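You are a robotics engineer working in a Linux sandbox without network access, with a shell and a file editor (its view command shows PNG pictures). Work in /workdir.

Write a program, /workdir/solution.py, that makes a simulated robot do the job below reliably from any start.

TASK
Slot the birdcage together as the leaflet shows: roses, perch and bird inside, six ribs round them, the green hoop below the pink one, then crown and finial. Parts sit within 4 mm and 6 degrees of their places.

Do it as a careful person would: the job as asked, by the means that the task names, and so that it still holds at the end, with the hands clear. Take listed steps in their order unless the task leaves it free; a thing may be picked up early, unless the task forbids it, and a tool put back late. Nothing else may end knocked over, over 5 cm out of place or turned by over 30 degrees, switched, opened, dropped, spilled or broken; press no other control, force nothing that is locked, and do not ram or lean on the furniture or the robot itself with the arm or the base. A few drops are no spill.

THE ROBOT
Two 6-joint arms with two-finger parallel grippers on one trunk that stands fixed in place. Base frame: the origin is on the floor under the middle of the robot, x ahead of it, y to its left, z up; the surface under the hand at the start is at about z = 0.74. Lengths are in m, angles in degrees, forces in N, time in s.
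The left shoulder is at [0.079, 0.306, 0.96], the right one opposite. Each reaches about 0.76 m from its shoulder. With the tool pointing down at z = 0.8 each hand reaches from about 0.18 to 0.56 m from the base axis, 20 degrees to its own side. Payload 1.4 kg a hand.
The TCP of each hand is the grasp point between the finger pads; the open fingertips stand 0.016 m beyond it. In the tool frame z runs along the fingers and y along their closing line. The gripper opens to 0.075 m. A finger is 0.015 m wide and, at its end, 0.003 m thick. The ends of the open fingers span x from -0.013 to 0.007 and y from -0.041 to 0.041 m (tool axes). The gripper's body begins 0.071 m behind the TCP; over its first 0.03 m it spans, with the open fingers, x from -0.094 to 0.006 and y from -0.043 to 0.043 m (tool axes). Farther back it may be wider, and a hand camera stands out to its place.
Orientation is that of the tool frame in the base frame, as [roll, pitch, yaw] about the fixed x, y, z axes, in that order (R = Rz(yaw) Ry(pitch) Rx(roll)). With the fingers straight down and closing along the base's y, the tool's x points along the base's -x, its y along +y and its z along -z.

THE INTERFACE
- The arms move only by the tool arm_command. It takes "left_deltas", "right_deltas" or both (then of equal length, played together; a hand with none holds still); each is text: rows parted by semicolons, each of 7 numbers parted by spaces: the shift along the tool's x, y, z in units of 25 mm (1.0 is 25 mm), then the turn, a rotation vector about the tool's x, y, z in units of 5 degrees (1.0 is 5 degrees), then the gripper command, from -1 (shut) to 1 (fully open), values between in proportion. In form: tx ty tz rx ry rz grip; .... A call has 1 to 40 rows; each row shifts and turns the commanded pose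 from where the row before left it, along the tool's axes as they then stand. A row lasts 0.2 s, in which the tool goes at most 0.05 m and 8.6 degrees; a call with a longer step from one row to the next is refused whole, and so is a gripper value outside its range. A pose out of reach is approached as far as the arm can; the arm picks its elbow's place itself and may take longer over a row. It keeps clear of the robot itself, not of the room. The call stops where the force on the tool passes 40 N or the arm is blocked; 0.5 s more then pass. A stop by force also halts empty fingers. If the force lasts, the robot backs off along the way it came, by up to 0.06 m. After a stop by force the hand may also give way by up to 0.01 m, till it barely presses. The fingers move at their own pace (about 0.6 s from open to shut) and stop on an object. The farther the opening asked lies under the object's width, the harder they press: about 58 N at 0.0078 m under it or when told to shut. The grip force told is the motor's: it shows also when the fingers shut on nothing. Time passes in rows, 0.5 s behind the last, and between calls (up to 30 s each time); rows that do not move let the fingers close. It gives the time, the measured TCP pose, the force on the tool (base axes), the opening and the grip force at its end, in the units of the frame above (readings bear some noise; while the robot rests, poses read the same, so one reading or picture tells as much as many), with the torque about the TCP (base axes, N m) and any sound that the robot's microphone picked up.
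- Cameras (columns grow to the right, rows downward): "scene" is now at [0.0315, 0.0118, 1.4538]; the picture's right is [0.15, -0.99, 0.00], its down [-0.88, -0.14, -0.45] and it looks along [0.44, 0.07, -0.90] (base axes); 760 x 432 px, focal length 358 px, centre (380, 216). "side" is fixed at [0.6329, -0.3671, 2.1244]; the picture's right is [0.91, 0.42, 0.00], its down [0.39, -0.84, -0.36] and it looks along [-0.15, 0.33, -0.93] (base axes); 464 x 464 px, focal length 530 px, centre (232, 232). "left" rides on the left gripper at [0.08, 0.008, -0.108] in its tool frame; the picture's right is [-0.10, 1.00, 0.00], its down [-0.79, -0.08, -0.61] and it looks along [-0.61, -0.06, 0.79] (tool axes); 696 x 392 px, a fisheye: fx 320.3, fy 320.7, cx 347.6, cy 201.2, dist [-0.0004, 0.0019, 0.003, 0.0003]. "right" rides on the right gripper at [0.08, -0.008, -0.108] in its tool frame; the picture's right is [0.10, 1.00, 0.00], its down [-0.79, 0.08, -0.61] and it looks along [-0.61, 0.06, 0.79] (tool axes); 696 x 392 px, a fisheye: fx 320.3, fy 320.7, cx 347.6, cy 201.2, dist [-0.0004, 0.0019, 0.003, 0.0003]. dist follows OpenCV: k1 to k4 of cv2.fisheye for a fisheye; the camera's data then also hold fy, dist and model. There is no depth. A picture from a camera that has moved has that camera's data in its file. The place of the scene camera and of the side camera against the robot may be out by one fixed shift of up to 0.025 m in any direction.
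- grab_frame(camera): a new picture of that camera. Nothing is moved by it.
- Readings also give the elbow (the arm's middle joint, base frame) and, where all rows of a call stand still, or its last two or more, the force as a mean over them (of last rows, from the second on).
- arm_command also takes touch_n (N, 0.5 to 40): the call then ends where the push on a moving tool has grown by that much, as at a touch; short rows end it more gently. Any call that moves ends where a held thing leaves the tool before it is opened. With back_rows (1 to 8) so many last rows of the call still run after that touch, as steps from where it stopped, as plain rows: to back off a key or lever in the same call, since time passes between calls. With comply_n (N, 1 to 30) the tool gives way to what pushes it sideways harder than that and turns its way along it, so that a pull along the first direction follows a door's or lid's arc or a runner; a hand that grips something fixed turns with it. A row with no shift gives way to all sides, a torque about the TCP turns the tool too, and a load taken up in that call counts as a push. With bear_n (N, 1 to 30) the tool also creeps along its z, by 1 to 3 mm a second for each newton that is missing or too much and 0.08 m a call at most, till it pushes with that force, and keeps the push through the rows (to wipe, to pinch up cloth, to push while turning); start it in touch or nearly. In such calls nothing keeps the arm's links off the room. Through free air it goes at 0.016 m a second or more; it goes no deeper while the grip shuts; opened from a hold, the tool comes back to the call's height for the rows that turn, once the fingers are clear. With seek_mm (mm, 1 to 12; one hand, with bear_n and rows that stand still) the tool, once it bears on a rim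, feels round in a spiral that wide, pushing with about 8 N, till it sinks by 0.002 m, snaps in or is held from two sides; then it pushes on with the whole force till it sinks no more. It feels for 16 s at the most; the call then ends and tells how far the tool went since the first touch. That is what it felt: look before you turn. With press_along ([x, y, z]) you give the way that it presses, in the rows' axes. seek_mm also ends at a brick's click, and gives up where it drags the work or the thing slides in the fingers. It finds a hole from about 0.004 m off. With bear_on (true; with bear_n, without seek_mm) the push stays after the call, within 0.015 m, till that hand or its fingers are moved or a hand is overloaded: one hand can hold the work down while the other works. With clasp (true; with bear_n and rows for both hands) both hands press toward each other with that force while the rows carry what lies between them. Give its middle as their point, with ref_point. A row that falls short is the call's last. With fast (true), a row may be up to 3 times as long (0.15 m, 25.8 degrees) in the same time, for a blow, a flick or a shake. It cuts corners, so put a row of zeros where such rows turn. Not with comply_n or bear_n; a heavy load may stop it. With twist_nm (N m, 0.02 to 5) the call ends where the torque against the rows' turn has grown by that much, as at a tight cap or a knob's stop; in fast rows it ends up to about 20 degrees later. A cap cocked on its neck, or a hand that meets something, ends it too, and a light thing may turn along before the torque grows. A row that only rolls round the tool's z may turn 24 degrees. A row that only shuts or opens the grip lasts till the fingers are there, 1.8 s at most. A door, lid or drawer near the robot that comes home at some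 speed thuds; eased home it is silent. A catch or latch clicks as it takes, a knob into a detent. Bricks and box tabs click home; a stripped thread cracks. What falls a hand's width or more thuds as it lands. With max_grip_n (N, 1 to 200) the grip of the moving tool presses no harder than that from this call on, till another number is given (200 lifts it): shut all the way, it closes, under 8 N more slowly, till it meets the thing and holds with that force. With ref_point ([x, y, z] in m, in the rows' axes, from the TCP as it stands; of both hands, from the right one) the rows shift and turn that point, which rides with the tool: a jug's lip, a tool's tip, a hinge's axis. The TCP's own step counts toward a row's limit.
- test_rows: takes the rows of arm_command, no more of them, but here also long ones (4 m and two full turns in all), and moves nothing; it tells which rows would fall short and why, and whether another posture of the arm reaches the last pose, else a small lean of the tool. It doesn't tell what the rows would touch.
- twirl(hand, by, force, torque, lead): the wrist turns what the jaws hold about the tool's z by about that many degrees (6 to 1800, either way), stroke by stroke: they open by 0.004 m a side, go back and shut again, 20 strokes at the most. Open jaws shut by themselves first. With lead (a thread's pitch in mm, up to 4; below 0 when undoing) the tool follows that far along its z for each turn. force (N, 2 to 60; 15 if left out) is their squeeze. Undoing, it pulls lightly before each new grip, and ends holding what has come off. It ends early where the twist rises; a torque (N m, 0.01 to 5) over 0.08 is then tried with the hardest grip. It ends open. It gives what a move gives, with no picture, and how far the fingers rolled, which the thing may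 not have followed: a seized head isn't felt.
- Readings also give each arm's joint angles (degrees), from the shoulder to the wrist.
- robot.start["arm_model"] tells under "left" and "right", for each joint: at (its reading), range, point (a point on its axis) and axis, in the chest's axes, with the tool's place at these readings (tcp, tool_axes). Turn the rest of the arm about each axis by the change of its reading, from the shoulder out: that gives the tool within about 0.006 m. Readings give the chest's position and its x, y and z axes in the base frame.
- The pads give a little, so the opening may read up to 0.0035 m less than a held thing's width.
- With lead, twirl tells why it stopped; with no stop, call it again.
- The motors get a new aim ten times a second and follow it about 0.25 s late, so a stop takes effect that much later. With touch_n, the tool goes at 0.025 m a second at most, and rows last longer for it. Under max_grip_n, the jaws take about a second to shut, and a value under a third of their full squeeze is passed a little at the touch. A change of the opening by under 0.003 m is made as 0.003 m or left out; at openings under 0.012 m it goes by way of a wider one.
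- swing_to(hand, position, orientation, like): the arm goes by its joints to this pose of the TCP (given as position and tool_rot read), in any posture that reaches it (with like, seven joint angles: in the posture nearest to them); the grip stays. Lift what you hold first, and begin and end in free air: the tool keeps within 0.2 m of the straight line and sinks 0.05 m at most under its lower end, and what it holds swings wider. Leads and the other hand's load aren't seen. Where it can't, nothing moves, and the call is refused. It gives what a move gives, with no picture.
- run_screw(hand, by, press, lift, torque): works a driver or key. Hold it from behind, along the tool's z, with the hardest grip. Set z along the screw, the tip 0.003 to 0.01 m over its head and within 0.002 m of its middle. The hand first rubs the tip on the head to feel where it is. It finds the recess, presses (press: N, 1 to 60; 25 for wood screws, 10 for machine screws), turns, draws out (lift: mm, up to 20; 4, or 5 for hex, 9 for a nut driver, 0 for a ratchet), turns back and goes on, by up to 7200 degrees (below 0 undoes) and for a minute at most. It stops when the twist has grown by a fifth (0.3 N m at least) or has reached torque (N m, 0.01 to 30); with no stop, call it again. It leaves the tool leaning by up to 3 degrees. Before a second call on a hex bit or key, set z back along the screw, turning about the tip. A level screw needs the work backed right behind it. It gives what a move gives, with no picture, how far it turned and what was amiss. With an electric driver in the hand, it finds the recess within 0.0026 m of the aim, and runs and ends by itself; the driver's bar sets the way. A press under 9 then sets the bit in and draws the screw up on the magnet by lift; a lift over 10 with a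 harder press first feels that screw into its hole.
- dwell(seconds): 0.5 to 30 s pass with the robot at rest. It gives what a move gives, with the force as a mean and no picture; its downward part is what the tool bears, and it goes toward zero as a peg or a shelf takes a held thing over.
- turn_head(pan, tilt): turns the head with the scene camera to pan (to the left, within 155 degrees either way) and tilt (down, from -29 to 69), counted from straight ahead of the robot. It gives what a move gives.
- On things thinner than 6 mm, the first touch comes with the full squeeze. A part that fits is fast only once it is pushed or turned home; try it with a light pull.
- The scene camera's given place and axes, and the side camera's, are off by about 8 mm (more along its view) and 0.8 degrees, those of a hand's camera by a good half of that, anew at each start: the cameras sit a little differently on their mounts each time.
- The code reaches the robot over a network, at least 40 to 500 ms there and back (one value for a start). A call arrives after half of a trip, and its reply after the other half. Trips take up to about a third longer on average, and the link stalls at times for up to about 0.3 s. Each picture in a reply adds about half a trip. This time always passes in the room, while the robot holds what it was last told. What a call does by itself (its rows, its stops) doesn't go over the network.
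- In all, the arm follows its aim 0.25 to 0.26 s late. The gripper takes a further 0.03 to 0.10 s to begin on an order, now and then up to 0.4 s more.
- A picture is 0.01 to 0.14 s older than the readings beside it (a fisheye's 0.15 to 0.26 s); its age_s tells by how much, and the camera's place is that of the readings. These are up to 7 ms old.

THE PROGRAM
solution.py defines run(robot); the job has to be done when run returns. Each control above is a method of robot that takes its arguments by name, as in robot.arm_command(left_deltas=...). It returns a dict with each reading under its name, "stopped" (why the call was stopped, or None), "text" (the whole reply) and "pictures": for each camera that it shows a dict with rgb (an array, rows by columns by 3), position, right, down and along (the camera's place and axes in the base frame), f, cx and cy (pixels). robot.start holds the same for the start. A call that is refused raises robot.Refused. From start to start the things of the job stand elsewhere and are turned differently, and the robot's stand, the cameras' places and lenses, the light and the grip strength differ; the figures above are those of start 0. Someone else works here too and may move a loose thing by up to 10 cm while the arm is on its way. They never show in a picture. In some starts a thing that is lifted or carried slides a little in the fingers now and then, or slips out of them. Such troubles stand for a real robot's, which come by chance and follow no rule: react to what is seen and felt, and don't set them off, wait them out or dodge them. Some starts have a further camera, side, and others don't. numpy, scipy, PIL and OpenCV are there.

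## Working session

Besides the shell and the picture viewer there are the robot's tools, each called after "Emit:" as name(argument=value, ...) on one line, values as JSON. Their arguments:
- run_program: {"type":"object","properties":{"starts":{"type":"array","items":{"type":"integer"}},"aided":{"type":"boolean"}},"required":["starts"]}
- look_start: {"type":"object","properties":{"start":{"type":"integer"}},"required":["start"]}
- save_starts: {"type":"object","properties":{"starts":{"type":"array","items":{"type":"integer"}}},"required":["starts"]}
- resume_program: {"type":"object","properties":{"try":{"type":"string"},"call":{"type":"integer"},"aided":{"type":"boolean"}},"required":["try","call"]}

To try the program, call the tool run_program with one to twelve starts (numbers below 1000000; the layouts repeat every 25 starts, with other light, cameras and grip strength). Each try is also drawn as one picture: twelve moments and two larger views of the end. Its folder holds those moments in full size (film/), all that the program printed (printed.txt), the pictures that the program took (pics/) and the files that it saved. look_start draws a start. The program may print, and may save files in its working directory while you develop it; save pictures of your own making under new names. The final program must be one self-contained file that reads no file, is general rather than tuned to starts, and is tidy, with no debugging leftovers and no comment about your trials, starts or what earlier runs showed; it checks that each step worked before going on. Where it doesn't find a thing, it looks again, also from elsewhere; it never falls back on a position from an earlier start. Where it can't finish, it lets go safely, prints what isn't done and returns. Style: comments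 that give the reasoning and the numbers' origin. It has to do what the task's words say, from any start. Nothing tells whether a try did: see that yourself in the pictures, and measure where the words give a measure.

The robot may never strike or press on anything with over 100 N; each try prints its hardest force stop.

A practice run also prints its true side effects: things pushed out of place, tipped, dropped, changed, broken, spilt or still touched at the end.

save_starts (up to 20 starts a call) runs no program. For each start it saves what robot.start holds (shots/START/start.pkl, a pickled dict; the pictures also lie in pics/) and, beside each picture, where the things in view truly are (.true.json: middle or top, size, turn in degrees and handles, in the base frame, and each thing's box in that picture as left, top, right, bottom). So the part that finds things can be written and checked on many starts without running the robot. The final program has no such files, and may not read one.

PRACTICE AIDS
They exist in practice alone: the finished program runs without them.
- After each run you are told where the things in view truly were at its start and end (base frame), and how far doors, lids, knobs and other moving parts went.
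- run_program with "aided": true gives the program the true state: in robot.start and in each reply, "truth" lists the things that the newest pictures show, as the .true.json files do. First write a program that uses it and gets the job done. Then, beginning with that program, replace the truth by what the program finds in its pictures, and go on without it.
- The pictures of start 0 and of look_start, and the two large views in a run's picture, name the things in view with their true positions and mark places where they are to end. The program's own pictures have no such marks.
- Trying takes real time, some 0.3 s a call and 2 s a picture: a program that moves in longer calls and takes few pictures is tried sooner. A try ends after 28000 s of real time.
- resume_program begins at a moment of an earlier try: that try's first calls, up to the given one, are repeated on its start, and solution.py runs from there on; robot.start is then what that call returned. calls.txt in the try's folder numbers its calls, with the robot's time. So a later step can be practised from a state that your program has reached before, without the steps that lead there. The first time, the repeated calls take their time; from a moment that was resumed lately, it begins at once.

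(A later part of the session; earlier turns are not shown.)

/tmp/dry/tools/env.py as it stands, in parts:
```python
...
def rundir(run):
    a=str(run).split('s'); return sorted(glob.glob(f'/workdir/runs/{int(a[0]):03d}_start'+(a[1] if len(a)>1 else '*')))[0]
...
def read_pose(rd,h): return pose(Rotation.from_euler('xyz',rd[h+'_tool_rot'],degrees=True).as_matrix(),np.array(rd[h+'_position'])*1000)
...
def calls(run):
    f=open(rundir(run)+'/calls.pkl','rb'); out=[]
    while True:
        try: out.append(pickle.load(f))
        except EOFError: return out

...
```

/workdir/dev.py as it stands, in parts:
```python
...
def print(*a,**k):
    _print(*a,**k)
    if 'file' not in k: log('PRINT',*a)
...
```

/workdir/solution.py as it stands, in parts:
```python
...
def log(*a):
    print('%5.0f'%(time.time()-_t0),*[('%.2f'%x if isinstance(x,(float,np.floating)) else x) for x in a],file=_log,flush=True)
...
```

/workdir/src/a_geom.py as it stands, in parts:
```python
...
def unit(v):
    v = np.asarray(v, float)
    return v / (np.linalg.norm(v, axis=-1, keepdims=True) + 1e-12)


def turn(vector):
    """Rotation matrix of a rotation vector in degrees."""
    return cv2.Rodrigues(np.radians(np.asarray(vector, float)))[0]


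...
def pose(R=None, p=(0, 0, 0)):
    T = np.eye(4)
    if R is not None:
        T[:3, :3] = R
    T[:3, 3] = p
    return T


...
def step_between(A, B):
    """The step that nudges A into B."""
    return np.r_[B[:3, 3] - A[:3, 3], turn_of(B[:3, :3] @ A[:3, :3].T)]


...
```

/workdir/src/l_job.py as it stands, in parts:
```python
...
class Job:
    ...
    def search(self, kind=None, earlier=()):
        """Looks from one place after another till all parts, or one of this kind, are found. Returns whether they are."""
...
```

View /workdir/v/a.png

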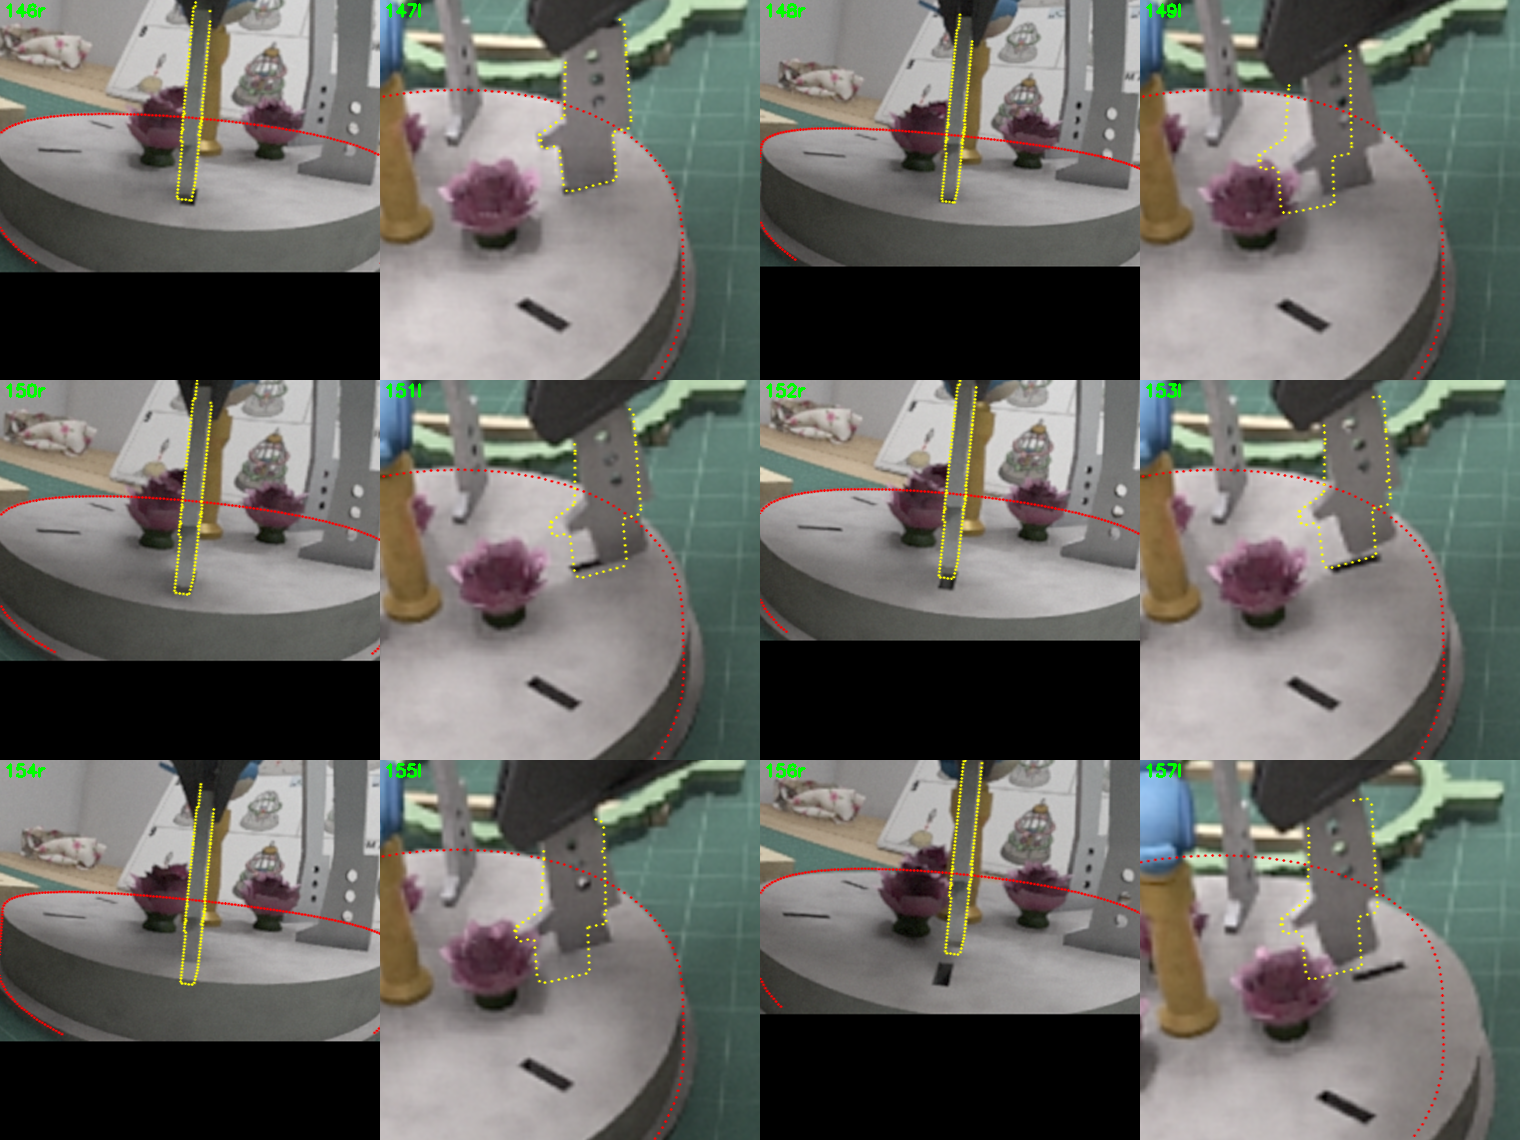

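```bash
cd /workdir && export OMP_NUM_THREADS=1 OPENBLAS_NUM_THREADS=1 && cat > tools/t51.py <<'E'
# rows (in base mm) and readings. usage: t51.py RUN from to
exec(open('/workdir/tools/env.py').read())
C=calls(sys.argv[1]); last=None
for n,(name,k,r) in enumerate(C,1):
    if name!='arm_command': continue
    h='left' if 'left_deltas' in k else 'right'
    if int(sys.argv[2])<=n<=int(sys.argv[3]):
        A,B=read_pose(last,h),read_pose(r,h); rows=np.array([x.split() for x in k[h+'_deltas'].split(';')],float); T=A.copy(); path=[]
        for x in rows: T=T@pose(turn(x[3:6]*5),x[:3]*25); path.append((T-A)[:3,3].round(1).tolist())
        print(n,h[0],'cmd',step_between(A,T).round(1),'read',step_between(A,B).round(1),'F',np.round(r[h+'_wrist_force']),'J',np.round(r[h+'_joint angles'],1),'dt %.1f'%(r['clock']-last['clock']))
        if len(sys.argv)>4: print('    ',path)
    last=r
E
python tools/t51.py 16s28 366 393 v | cut -c1-330
```

```text
366 r cmd [  1.6   2.8 -10.3   0.1   0.    1.7] read [  1.1   2.7 -12.2   0.3   0.1   1.9] F [-0. -0.  1.] J [ 21.2  24.6   0.  134.  -38.9  80.4  -1.7] dt 2.6
     [[0.9, 1.0, -4.8], [1.2, 1.9, -7.5], [1.6, 2.8, -10.3]]
367 r cmd [-0.3  1.6  0.7 -0.1 -0.1  0.1] read [-0.2  1.9  0.9 -0.  -0.1  0.1] F [ 0. -0. -0.] J [ 21.4  24.5   0.  133.9 -38.9  80.5  -1.6] dt 0.8
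     [[-0.3, 1.6, 0.7]]
370 r cmd [-0.   0.  -7.4  0.   0.   0. ] read [ 0.9  0.1 -5.1  0.1 -0.2  0.1] F [-6. -2.  6.] J [ 21.3  25.8   0.  134.  -40.4  80.4  -1.7] dt 3.3
     [[-0.0, 0.0, -2.5], [-0.0, 0.0, -4.9], [-0.0, 0.0, -7.4], [-1.8, 1.8, -7.4], [-2.5, 0.0, -7.4], [-1.8, -1.8, -7.4], [-0.0, -2.5, -7.4], [1.8, -1.8, -7.4], [-0.0, 0.0, -7.4]]
371 r cmd [  0.    0.  -14.5   0.    0.    0. ] read [ 6.3  3.9 -4.5  0.9 -2.5  0.2] F [1. 1. 2.] J [ 21.5  28.7   0.  134.2 -46.1  80.3  -1.8] dt 1.6
     [[0.0, 0.0, -2.9], [0.0, 0.0, -5.8], [0.0, 0.0, -8.7], [0.0, 0.0, -11.6], [0.0, 0.0, -14.5]]
374 r cmd [-0.3 -0.1  6.7  0.   0.   0. ] read [-1.4 -1.5  3.1 -0.5  0.8 -0.1] F [ 2.  2. -1.] J [ 21.4  27.4   0.  134.  -43.7  80.5  -1.9] dt 2.8
     [[-0.2, -0.1, 3.3], [-0.3, -0.1, 6.7]]
375 r cmd [-3.5 -2.4  4.4 -1.1  1.3  0.1] read [-3.9 -2.9  2.3 -1.1  1.5  0.2] F [-1.  1. -1.] J [ 21.4  25.6   0.  133.8 -39.9  80.5  -2.5] dt 1.0
     [[-1.8, -1.2, 2.2], [-3.5, -2.4, 4.4]]
376 r cmd [ 0.2  0.3  1.3  0.  -0.1 -0. ] read [-1.1 -0.3  0.5 -0.1  0.4  0.1] F [ 2.  0. -0.] J [ 21.4  25.2   0.  133.7 -39.   80.5  -2.5] dt 0.8
     [[0.2, 0.3, 1.3]]
377 r cmd [ 0.9  0.5  1.   0.1 -0.3 -0.1] read [-0.4  1.2 -0.2 -0.1  0.2 -0.2] F [ 0. -0.  1.] J [ 21.6  25.3   0.  133.6 -38.8  80.8  -2.3] dt 0.8
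     [[0.9, 0.5, 1.0]]
380 r cmd [0.  0.  5.9 0.  0.  0. ] read [-2.2 -2.3  2.5 -0.2  0.6 -0.3] F [ 0. -1. -1.] J [ 21.4  24.2   0.  133.8 -37.3  80.9  -2.3] dt 1.9
     [[0.0, 0.0, 2.9], [0.0, 0.0, 5.9]]
381 r cmd [ 5.6  2.3  3.   0.5 -1.3  0.2] read [ 5.   2.4  2.4  0.4 -0.9  0.1] F [-1. -0.  0.] J [ 21.5  24.7   0.  133.1 -38.1  80.9  -2.2] dt 1.0
     [[2.8, 1.2, 1.5], [5.6, 2.3, 3.0]]
382 r cmd [ 0.4 -0.   0.4  0.  -0.2  0.1] read [ 0.3 -0.3  0.5 -0.1 -0.3  0.4] F [0. 0. 1.] J [ 21.4  24.7   0.  133.1 -38.3  80.5  -2.6] dt 0.8
     [[0.4, -0.0, 0.4]]
383 r cmd [ 0.2  0.1  0.1  0.1 -0.1 -0.1] read [ 0.4 -0.2  0.3  0.   0.   0.1] F [-0. -0. -0.] J [ 21.3  24.7   0.  133.1 -38.3  80.5  -2.6] dt 0.9
     [[0.2, 0.1, 0.1]]
386 r cmd [-0.  -0.  -8.6  0.   0.   0. ] read [ 0.9  1.5 -6.2  0.5 -0.4 -0.1] F [1. 0. 1.] J [ 21.4  26.4   0.  133.4 -40.8  80.4  -2.3] dt 3.5
     [[-0.0, -0.0, -2.1], [-0.0, -0.0, -4.3], [-0.0, -0.0, -6.4], [-0.0, -0.0, -8.6], [-1.8, 1.8, -8.6], [-2.5, 0.0, -8.6], [-1.8, -1.8, -8.6], [-0.0, -2.5, -8.6], [1.8, -1.8, -8.6], [-0.0, -0.0, -8.6]]
387 r cmd [  0.1   0.1 -14.5   0.    0.    0. ] read [ 3.7  2.3 -7.3  0.7 -1.7 -0.1] F [-4. -2.  9.] J [ 21.5  29.1   0.  133.7 -45.6  80.5  -2.2] dt 1.6
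     [[0.0, 0.0, -2.9], [0.0, 0.0, -5.8], [0.1, 0.1, -8.7], [0.1, 0.1, -11.6], [0.1, 0.1, -14.5]]
390 r cmd [-0.5 -0.3 12.8  0.   0.   0. ] read [-4.1 -2.8  2.5 -0.8  1.9 -0. ] F [ 3.  1. -5.] J [ 21.4  27.2   0.  133.4 -41.4  80.5  -2.3] dt 2.3
     [[-0.1, -0.1, 3.2], [-0.2, -0.1, 6.4], [-0.3, -0.2, 9.6], [-0.5, -0.3, 12.8]]
391 r cmd [ 0.6 -1.7 11.2  0.1 -0.2 -0.3] read [-1.4 -3.1  9.6 -0.4  0.8 -0.1] F [-0.  1. -1.] J [ 21.1  24.6   0.  133.1 -37.6  80.4  -2.4] dt 1.5
     [[0.3, -0.4, 2.7], [0.5, -0.9, 5.5], [0.6, -1.3, 8.3], [0.6, -1.7, 11.2]]
392 r cmd [ 0.7  1.5  1.1  0.3 -0.6  0. ] read [ 2.   1.6  2.7  0.4 -0.9  0. ] F [-1. -1.  0.] J [ 21.2  24.7   0.  133.1 -38.8  80.5  -2.4] dt 0.8
     [[0.7, 1.5, 1.1]]
393 r cmd [-0.4  0.2 -0.5  0.  -0.  -0. ] read [ 0.   0.6  0.5  0.1 -0.3  0. ] F [-0.  1.  0.] J [ 21.3  24.7   0.  133.3 -39.1  80.6  -2.4] dt 0.8
     [[-0.4, 0.2, -0.5]]
```

```bash
cd /workdir && export OMP_NUM_THREADS=1 OPENBLAS_NUM_THREADS=1 && cat > tools/t52.py <<'E'
# pushes: per insert, the pressing calls with command, reading change (along fingers, across, z), and the next measure
exec(open('/workdir/tools/env.py').read())
import re
for run_ in sys.argv[1:]:
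    C=calls(run_); L=open(rundir(run_)+'/log.txt').read().split('\n'); kind=None; ins=None; prev=''; out=None; lastread={}
    last=None; reads={}
    for n,(name,k,r) in enumerate(C,1):
        if name=='arm_command': reads[n]=(last,k,r); last=r
    for l in L:
        if 'FILL' in l: kind=l.split('FILL')[1].split('t=')[0]
        if '  insert' in l: ins=re.search(r'@\S+ \S+ (\S+)\] (\S+)',l).groups()
        if re.search('  (pick|hand_over|set_down|audit)',l): ins=None
        m=re.search(r'#(\d+) arm (\w) (\d+) ',l)
        if m and ins:
            n=int(m.group(1)); a,k,r=reads[n]; h='left' if 'left_deltas' in k else 'right'
            A,B=read_pose(a,h),read_pose(r,h); rows=np.array([x.split() for x in k[h+'_deltas'].split(';')],float); T=A.copy()
            for x in rows: T=T@pose(turn(x[3:6]*5),x[:3]*25)
            c=step_between(A,T); d=step_between(A,B); f=unit(A[:3,2]*[1,1,0]+1e-6); g=np.cross(Z,f)
            if np.abs(c[3:]).max()<.02 and np.abs(c[:2]).max()<2.5 and 'max_grip' not in l and (out or (c[2]<-3 and len(rows)>7)):
                if not out: out='%s %-13s z%-4s %-12s %s'%(run_,kind,ins[0],ins[1],prev)
                out+=' | %.0f: %+.1f %+.1f %+.1f'%(c[2],d[:3]@f,d[:3]@g,d[2])
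        m=re.search(r'sup (\S+) dP \[(.*?)\] tip \[(.*?)\] h (\S+)',l)
        if m:
            t=np.array(m.group(3).split(),float); s='(%+.1f %+.1f h%s)'%(*t,m.group(4))
            if out: print(out,'->',s,'dP %.1f'%np.linalg.norm(np.array(m.group(2).split(),float)[3:])); out=None
            prev=s
E
python tools/t52.py 16s25 16s28 16s44 16s30 | sort -s -k2,2n | cut -c1-200
```

```text
16s25  0 rose       z15   44/-61/r-7   (+0.1 +0.0 h10.4) | -8: +0.1 +0.3 -9.2 | -4: -0.5 +0.2 -1.6 -> (-0.3 +0.3 h-0.2) dP 0.7
16s28  0 rose       z12   43/60/r-7    (-0.3 -0.5 h9.6) | -8: +0.1 +0.2 -8.5 | -5: +0.2 +0.3 -1.8 -> (-0.6 -0.4 h-0.1) dP 0.4
16s44  0 rose       z14   56/1/r-8     (-0.1 +0.5 h10.8) | -9: -0.5 +0.4 -10.2 | -5: +0.5 -0.5 -1.2 -> (+0.0 -0.1 h0.0) dP 0.7
16s30  0 rose       z14   45/61/r-7    (+0.3 -0.0 h10.7) | -9: -0.4 +0.1 -8.5 | -4: -0.1 +0.6 -2.3 -> (-0.3 -1.2 h0.1) dP 0.4
16s25  1 rose       z16   21/-102/r-4  (+0.7 +1.0 h11.1) | -9: -0.2 -0.5 -9.8 | -5: -0.3 +0.4 -2.0 -> (+0.6 +1.0 h0.1) dP 0.4
16s28  1 rose       z15   44/61/r-7    (-0.3 -0.5 h10.9) | -9: +0.3 -0.4 -10.8 | -4: +0.1 +0.7 -0.8 -> (-0.1 -0.7 h-0.1) dP 0.4
16s44  1 rose       z14   44/16/r-7    (-0.3 +0.1 h9.8) | -8: +0.0 -0.7 -8.8 | -5: +0.2 +0.4 -1.5 -> (-0.2 -0.0 h-0.1) dP 0.8
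16s30  1 rose       z18   9/-60/r2     (+0.8 -0.7 h10.8) | -9: -0.2 +0.5 -8.2 | -4: +0.5 +0.1 -2.6 -> (+0.7 +0.6 h-0.1) dP 0.5
16s25  2 rose       z18   10/59/r2     (+0.9 +0.4 h10.7) | -9: +0.4 +0.0 -9.3 | -5: -0.3 +0.1 -1.2 -> (+0.2 -0.1 h0.5) dP 0.2
16s28  2 rose       z13   44/-45/r-7   (-0.7 +0.1 h10.5) | -8: +0.0 +0.1 -9.9 | -5: -0.0 -0.3 -1.1 -> (-0.1 +0.2 h-0.3) dP 0.2
16s44  2 rose       z16   32/-16/r-5   (+0.4 +0.3 h11.1) | -9: -0.2 -0.2 -9.7 | -5: +0.4 +0.0 -2.2 -> (-0.2 -0.3 h-0.7) dP 0.9
16s30  2 rose       z19   7/-136/r1    (+0.6 +0.1 h11.0) | -9: +1.2 +0.4 -9.7 | -4: +0.1 +0.1 -1.1 -> (+0.1 -0.6 h-0.3) dP 0.5
16s25  3 perch      z50   49/120/r8    (-0.4 -0.0 h12.4) | -8: +0.4 -0.7 -9.1 | -7: +0.4 +0.3 -5.1 -> (-0.0 +0.2 h-1.0) dP 0.9
16s28  3 perch      z48   49/-46/r8    (-1.1 -0.3 h12.3) | -8: +0.6 +0.9 -7.8 | -6: +0.2 -0.5 -5.4 -> (+0.2 -0.3 h-0.5) dP 0.6
16s44  3 perch      z48   73/46/r-10   (-0.1 +0.4 h11.9) | -8: +1.0 -0.0 -6.7 | -7: -0.2 +0.2 -5.9 -> (-0.5 -0.5 h-0.3) dP 0.9
16s25  4 bird       z14   30/-68/r-5   (+0.1 +1.0 h9.3) | -7: +1.1 +1.3 -5.6 | -5: -0.7 -1.0 -3.2 -> (+0.3 +2.2 h1.4) dP 2.1
16s28  4 bird       z15   96/4/r-3     (+0.0 +0.1 h9.5) | -7: +0.0 +0.1 -8.9 | -4: +0.4 -0.4 -0.9 -> (+1.4 +0.1 h0.4) dP 0.2
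16s28  4 bird       z28   59/-44/r-9   (+0.7 +0.1 h10.0) | -8: +0.5 -0.5 -8.6 | -5: -0.1 -0.4 -1.8 -> (+3.1 -3.3 h1.0) dP 1.6
16s28  4 bird       z17   45/-71/r-7   (-0.2 +0.3 h8.9) | -7: -0.6 +0.3 -5.6 | -4: +0.2 -0.2 -2.5 -> (-0.3 +0.8 h1.1) dP 0.6
16s44  4 bird       z13   29/-71/r-5   (+0.0 +0.1 h9.5) | -7: -0.4 -1.5 -8.6 | -4: +1.5 +0.9 -1.6 -> (-0.2 -0.3 h0.1) dP 2.8
16s30  4 bird       z19   77/-9/r3     (+0.9 -0.0 h10.8) | -9: -0.4 -0.2 -9.0 | -5: +0.0 +0.5 -3.6 -> (+2.8 -2.2 h-0.6) dP 1.8
16s25  5 rib        z120  45/30/r-7    (+0.6 -0.3 h19.8) | -8: +0.3 +0.2 -6.0 | -14: -0.4 -0.1 -14.2 -> (-0.3 -0.1 h-0.1) dP 0.1
16s28  5 rib        z120  45/30/r-7    (+0.4 +0.2 h20.8) | -9: -0.2 -0.1 -7.6 | -14: -0.7 +0.7 -13.4 -> (-0.4 +0.2 h0.5) dP 0.1
16s44  5 rib        z121  44/30/r-7    (-0.2 +0.5 h20.6) | -9: -0.1 -0.4 -10.2 | -14: +0.2 +0.1 -11.3 -> (-0.0 +0.2 h-0.3) dP 0.1
16s25  6 rib        z73   74/61/r-10   (-0.5 -0.3 h20.8) | -9: +1.2 -0.6 -6.4 | -15: -0.0 -0.1 -13.9 -> (+0.0 -0.0 h1.8) dP 1.3
16s28  6 rib        z74   74/59/r-10   (+0.0 -0.5 h20.8) | -9: +0.5 -0.4 -8.4 | -14: +0.6 -0.4 -11.9 -> (-0.3 +0.1 h0.6) dP 1.4
16s44  6 rib        z73   74/60/r-10   (-0.3 -0.5 h20.8) | -9: +1.2 -0.8 -9.6 | -14: +0.5 -0.1 -11.4 -> (+0.0 +0.2 h0.4) dP 1.2
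16s25  7 rib        z70   73/86/r-10   (+0.3 -0.1 h20.7) | -9: -0.3 +0.1 -6.8 | -15: +0.3 +0.5 -14.4 -> (+0.3 -0.3 h-0.1) dP 0.2
16s28  7 rib        z45   60/89/r-9    (+0.5 +0.3 h21.6) | -10: +0.4 -0.1 -10.9 | -14: +0.5 +0.4 -11.2 -> (+0.5 -0.1 h-0.6) dP 0.3
16s44  7 rib        z45   60/89/r-9    (+0.0 +0.5 h21.0) | -9: +1.1 +0.3 -9.9 | -15: -0.1 +0.2 -11.6 -> (+0.3 -0.2 h0.6) dP 0.5
16s25  8 rib        z69   45/30/r-7    (+0.6 +0.8 h19.9) | -8: +0.1 -0.5 -8.2 | -14: -0.2 +0.3 -12.2 -> (+0.4 +0.4 h-0.1) dP 0.4
16s28  8 rib        z41   60/29/r-9    (-0.4 +0.8 h19.4) | -7: +0.8 -0.4 -5.1 | -15: +7.4 -0.1 -4.5 -> (+8.3 +5.6 h14.3) dP 1.1
16s28  8 rib        z41   60/29/r-9    (-0.2 -0.2 h20.6) | -9: +1.6 +0.8 -6.2 | -14: +4.4 -0.0 -7.3 -> (+7.4 +3.9 h8.2) dP 0.4
16s28  8 rib        z41   60/29/r-9    (+0.0 -1.2 h21.4) | -9: +3.4 -0.1 -4.8 | 0: -0.2 -0.8 +0.1 -> (+4.4 -0.3 h17.0) dP 0.4
16s28  8 rib        z58   30/-63/r5    (+0.4 +0.3 h20.4) | -8: +2.7 +0.0 -3.4 | 0: +0.9 +0.1 +0.0 -> (+2.8 -2.8 h17.9) dP 2.0
16s28  8 rib        z58   30/-63/r5    (-0.5 -0.9 h20.1) | -8: +2.1 +0.6 -3.1 | 0: +0.0 +1.2 -0.1 -> (+3.4 -2.1 h17.9) dP 0.2
16s28  8 rib        z58   30/-63/r5    (+0.1 -0.4 h19.9) | -8: +2.4 +0.8 -2.6 | 0: +0.9 +0.5 -0.1 -> (+2.7 -3.8 h17.9) dP 0.5
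16s28  8 rib        z58   30/-63/r5    (+1.7 +1.0 h20.8) | -9: +1.6 -0.4 -3.9 | 0: -0.4 +0.1 +0.2 -> (+1.3 -0.0 h17.9) dP 0.6
16s28  8 rib        z58   30/-63/r5    (-2.4 -1.0 h19.0) | -7: +1.4 +2.0 -1.5 | 0: +1.0 +0.8 -0.1 -> (+2.3 -2.8 h17.9) dP 0.1
16s28  8 rib        z58   30/-63/r5    (+0.7 -1.3 h19.5) | -7: +2.0 +0.6 -2.3 | 0: +0.6 +0.1 -0.3 -> (+3.7 -5.0 h17.9) dP 0.3
16s28  8 rib        z58   34/-64/r6    (-0.1 -0.7 h21.4) | -9: +2.6 +1.2 -3.9 | 0: +0.0 +0.4 -0.2 -> (+1.1 -1.1 h17.8) dP 1.5
16s28  8 rib        z58   34/-64/r6    (-0.2 +0.0 h21.6) | -10: +2.2 +0.4 -4.6 | 0: +0.2 +0.4 +0.0 -> (+3.2 -2.7 h18.1) dP 0.8
16s28  8 rib        z58   34/-64/r6    (+1.6 -1.0 h21.3) | -9: +3.5 -0.9 -3.8 | 0: -0.3 +0.4 +0.0 -> (+1.7 -4.1 h19.5) dP 1.6
16s28  8 rib        z58   34/-64/r6    (-0.1 +1.0 h19.6) | -8: +2.2 +0.5 -0.8 | 0: +0.5 +0.3 -0.1 -> (+4.1 -3.0 h18.4) dP 0.7
16s28  8 rib        z58   34/-64/r6    (-1.4 +0.6 h19.7) | -8: +3.5 -0.4 -2.1 | 0: +1.1 +1.0 +0.2 -> (+0.1 -3.0 h18.1) dP 1.7
16s28  8 rib        z58   34/-64/r6    (+1.0 -0.5 h19.6) | -8: +0.9 +1.4 -2.3 | 0: -0.2 -0.2 +0.3 -> (+3.5 -2.5 h17.8) dP 0.4
16s28  8 rib        z58   39/-64/r6    (-0.3 -0.5 h18.9) | -7: +2.3 +1.4 -1.8 | 0: -0.6 +1.5 +0.0 -> (+3.7 -0.7 h17.8) dP 0.2
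16s28  8 rib        z58   39/-64/r6    (+0.3 -0.0 h19.7) | -8: +2.5 +0.5 -2.9 | 0: -0.4 +0.1 +0.0 -> (+2.1 -1.6 h18.0) dP 0.2
16s28  8 rib        z58   39/-64/r6    (+0.4 -0.1 h21.6) | -10: +1.6 +0.9 -4.0 | 0: +1.7 +0.5 +0.1 -> (+3.1 -3.0 h17.8) dP 1.3
16s28  8 rib        z58   39/-64/r6    (+0.4 +0.5 h20.3) | -8: +2.3 +0.3 -3.0 | 0: +0.4 -0.2 -0.1 -> (+2.5 -1.6 h18.1) dP 0.5
16s28  8 rib        z58   39/-64/r6    (-1.2 -0.4 h20.6) | -9: +2.6 +0.7 -3.4 | 0: -0.4 +0.3 +0.4 -> (+1.8 -2.9 h17.9) dP 0.8
16s28  8 rib        z58   39/-64/r6    (+1.4 -0.8 h20.3) | -8: +1.5 +0.4 -2.9 | 0: +1.1 +0.7 +0.2 -> (+2.6 -2.4 h17.9) dP 0.8
16s28  8 rib        z58   42/-63/r7    (+0.5 +0.4 h20.4) | -8: +1.6 +0.2 -3.0 | 0: +0.2 -0.0 +0.1 -> (+2.7 -2.6 h17.8) dP 0.7
16s28  8 rib        z58   42/-63/r7    (-0.2 +0.7 h19.5) | -7: +2.3 +0.1 -1.7 | 0: +0.9 +0.3 +0.1 -> (+1.8 -2.0 h17.9) dP 0.3
16s28  8 rib        z58   42/-63/r7    (-1.2 -0.6 h20.1) | -8: +1.2 +1.4 -2.7 | 0: -0.3 +1.2 -0.1 -> (+3.4 -2.3 h17.8) dP 0.1
16s28  8 rib        z58   42/-63/r7    (+1.1 +1.0 h21.0) | -9: +1.5 +0.6 -3.4 | 0: +0.3 +0.8 -0.1 -> (+3.5 -0.4 h17.8) dP 1.1
16s28  8 rib        z58   42/-63/r7    (-1.3 +0.2 h20.2) | -8: +2.7 -0.2 -3.2 | 0: +0.7 +0.3 +0.3 -> (+0.3 -2.5 h17.8) dP 0.7
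16s28  8 rib        z58   42/-63/r7    (+1.3 -0.2 h21.8) | -10: +3.7 +0.4 -4.6 | 0: -0.2 +0.1 +0.1 -> (+5.2 -4.9 h17.9) dP 0.5
16s44  8 rib        z44   60/30/r-9    (-0.2 -0.5 h20.4) | -8: +0.5 +0.3 -7.7 | -14: -0.3 +0.1 -13.8 -> (-0.0 -0.1 h-0.2) dP 0.5
16s25  9 rib        z69   45/-30/r-7   (-0.7 -0.1 h20.8) | -9: +0.1 -0.3 -9.4 | -14: -0.0 +0.4 -12.2 -> (+0.8 -0.6 h-0.8) dP 0.4
16s44  9 rib        z45   60/-29/r-9   (+0.2 +0.6 h20.7) | -9: +2.5 +0.3 -7.5 | -14: -0.2 -0.7 -13.2 -> (+0.3 -0.0 h-0.5) dP 2.1
16s25  10 rib       z68   45/-90/r-7   (-0.5 -0.3 h21.1) | -9: -0.3 +1.0 -10.6 | -14: +0.9 -0.9 -11.0 -> (-0.0 -1.0 h-0.0) dP 0.3
16s44  10 rib       z47   61/-90/r-9   (-0.5 -0.6 h20.3) | -8: -0.3 +0.6 -10.0 | -15: +0.8 -0.5 -10.8 -> (+0.2 -0.1 h-0.6) dP 0.4
16s25  11 green hoop  z5    35/0/r-6     (+0.9 +0.6 h53.4) | -7: -1.0 -0.9 -7.9 | -7: -0.5 +0.6 -6.0 -> (-1.2 -1.2 h39.8) dP 0.2
16s44  11 green hoop  z5    51/-1/r-8    (+0.5 -0.5 h52.9) | -7: -0.4 +0.7 -5.6 | -7: -0.4 -0.4 -6.9 -> (+0.1 -0.4 h41.4) dP 0.1
16s25  12 pink hoop  z5    30/1/r-5     (+0.7 +0.7 h25.7) | -8: +1.2 -0.9 -6.6 | -7: -1.0 -0.0 -7.1 -> (+2.7 -1.7 h12.5) dP 0.1
16s44  12 pink hoop  z5    35/0/r-6     (+0.1 -0.6 h26.3) | -8: -0.2 +0.4 -6.9 | -7: -0.5 -0.6 -5.8 -> (-1.0 -0.5 h14.6) dP 0.1
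16s25  13 crown     z7    42/-30/r-7   (+1.3 +0.8 h15.0) | -11: +5.0 -0.1 -3.8 | 0: +0.5 -2.2 +0.1 -> (+7.2 -4.9 h16.4) dP 7.2
16s25  13 crown     z5    38/-85/r-6   (+0.5 -1.2 h13.6) | -10: +4.4 -0.6 -2.1 | 0: +0.3 -0.0 +0.1 -> (+0.6 -4.9 h14.0) dP 0.9
16s25  13 crown     z5    38/-85/r-6   (+1.3 -1.3 h13.9) | -10: +1.4 -2.1 -3.6 | 0: +1.3 -1.0 -0.1 -> (-0.1 -4.3 h13.5) dP 2.1
16s25  13 crown     z5    38/-85/r-6   (+0.5 -2.2 h13.9) | -10: +0.7 -0.7 -5.5 | 0: +1.5 -1.2 -0.5 -> (-0.9 -6.4 h12.5) dP 3.8
16s25  13 crown     z5    38/-85/r-6   (-1.2 +0.5 h13.4) | -9: -0.3 +1.4 -6.3 | 0: -2.1 +0.3 -0.5 -> (+2.1 +6.0 h13.1) dP 8.0
16s25  13 crown     z5    38/-85/r-6   (-2.4 +0.1 h12.6) | -9: +2.9 -0.1 -2.7 | 0: +0.3 -0.9 -0.2 | 9: -0.6 +0.1 +3.8 -> (-3.3 -1.5 h13.7) dP 2.0
16s44  13 crown     z12   40/30/r-6    (-0.6 +0.1 h12.9) | -9: +0.2 +0.3 -11.0 | -6: +2.7 +0.2 -2.4 -> (+2.7 +0.7 h-0.5) dP 0.4
16s44  14 finial    z12   49/-45/r-8   (-0.6 +0.2 h9.3) | -7: +0.2 +1.1 -7.6 | -5: +2.1 -0.3 -0.2 -> (+1.6 -1.8 h1.3) dP 0.3
```

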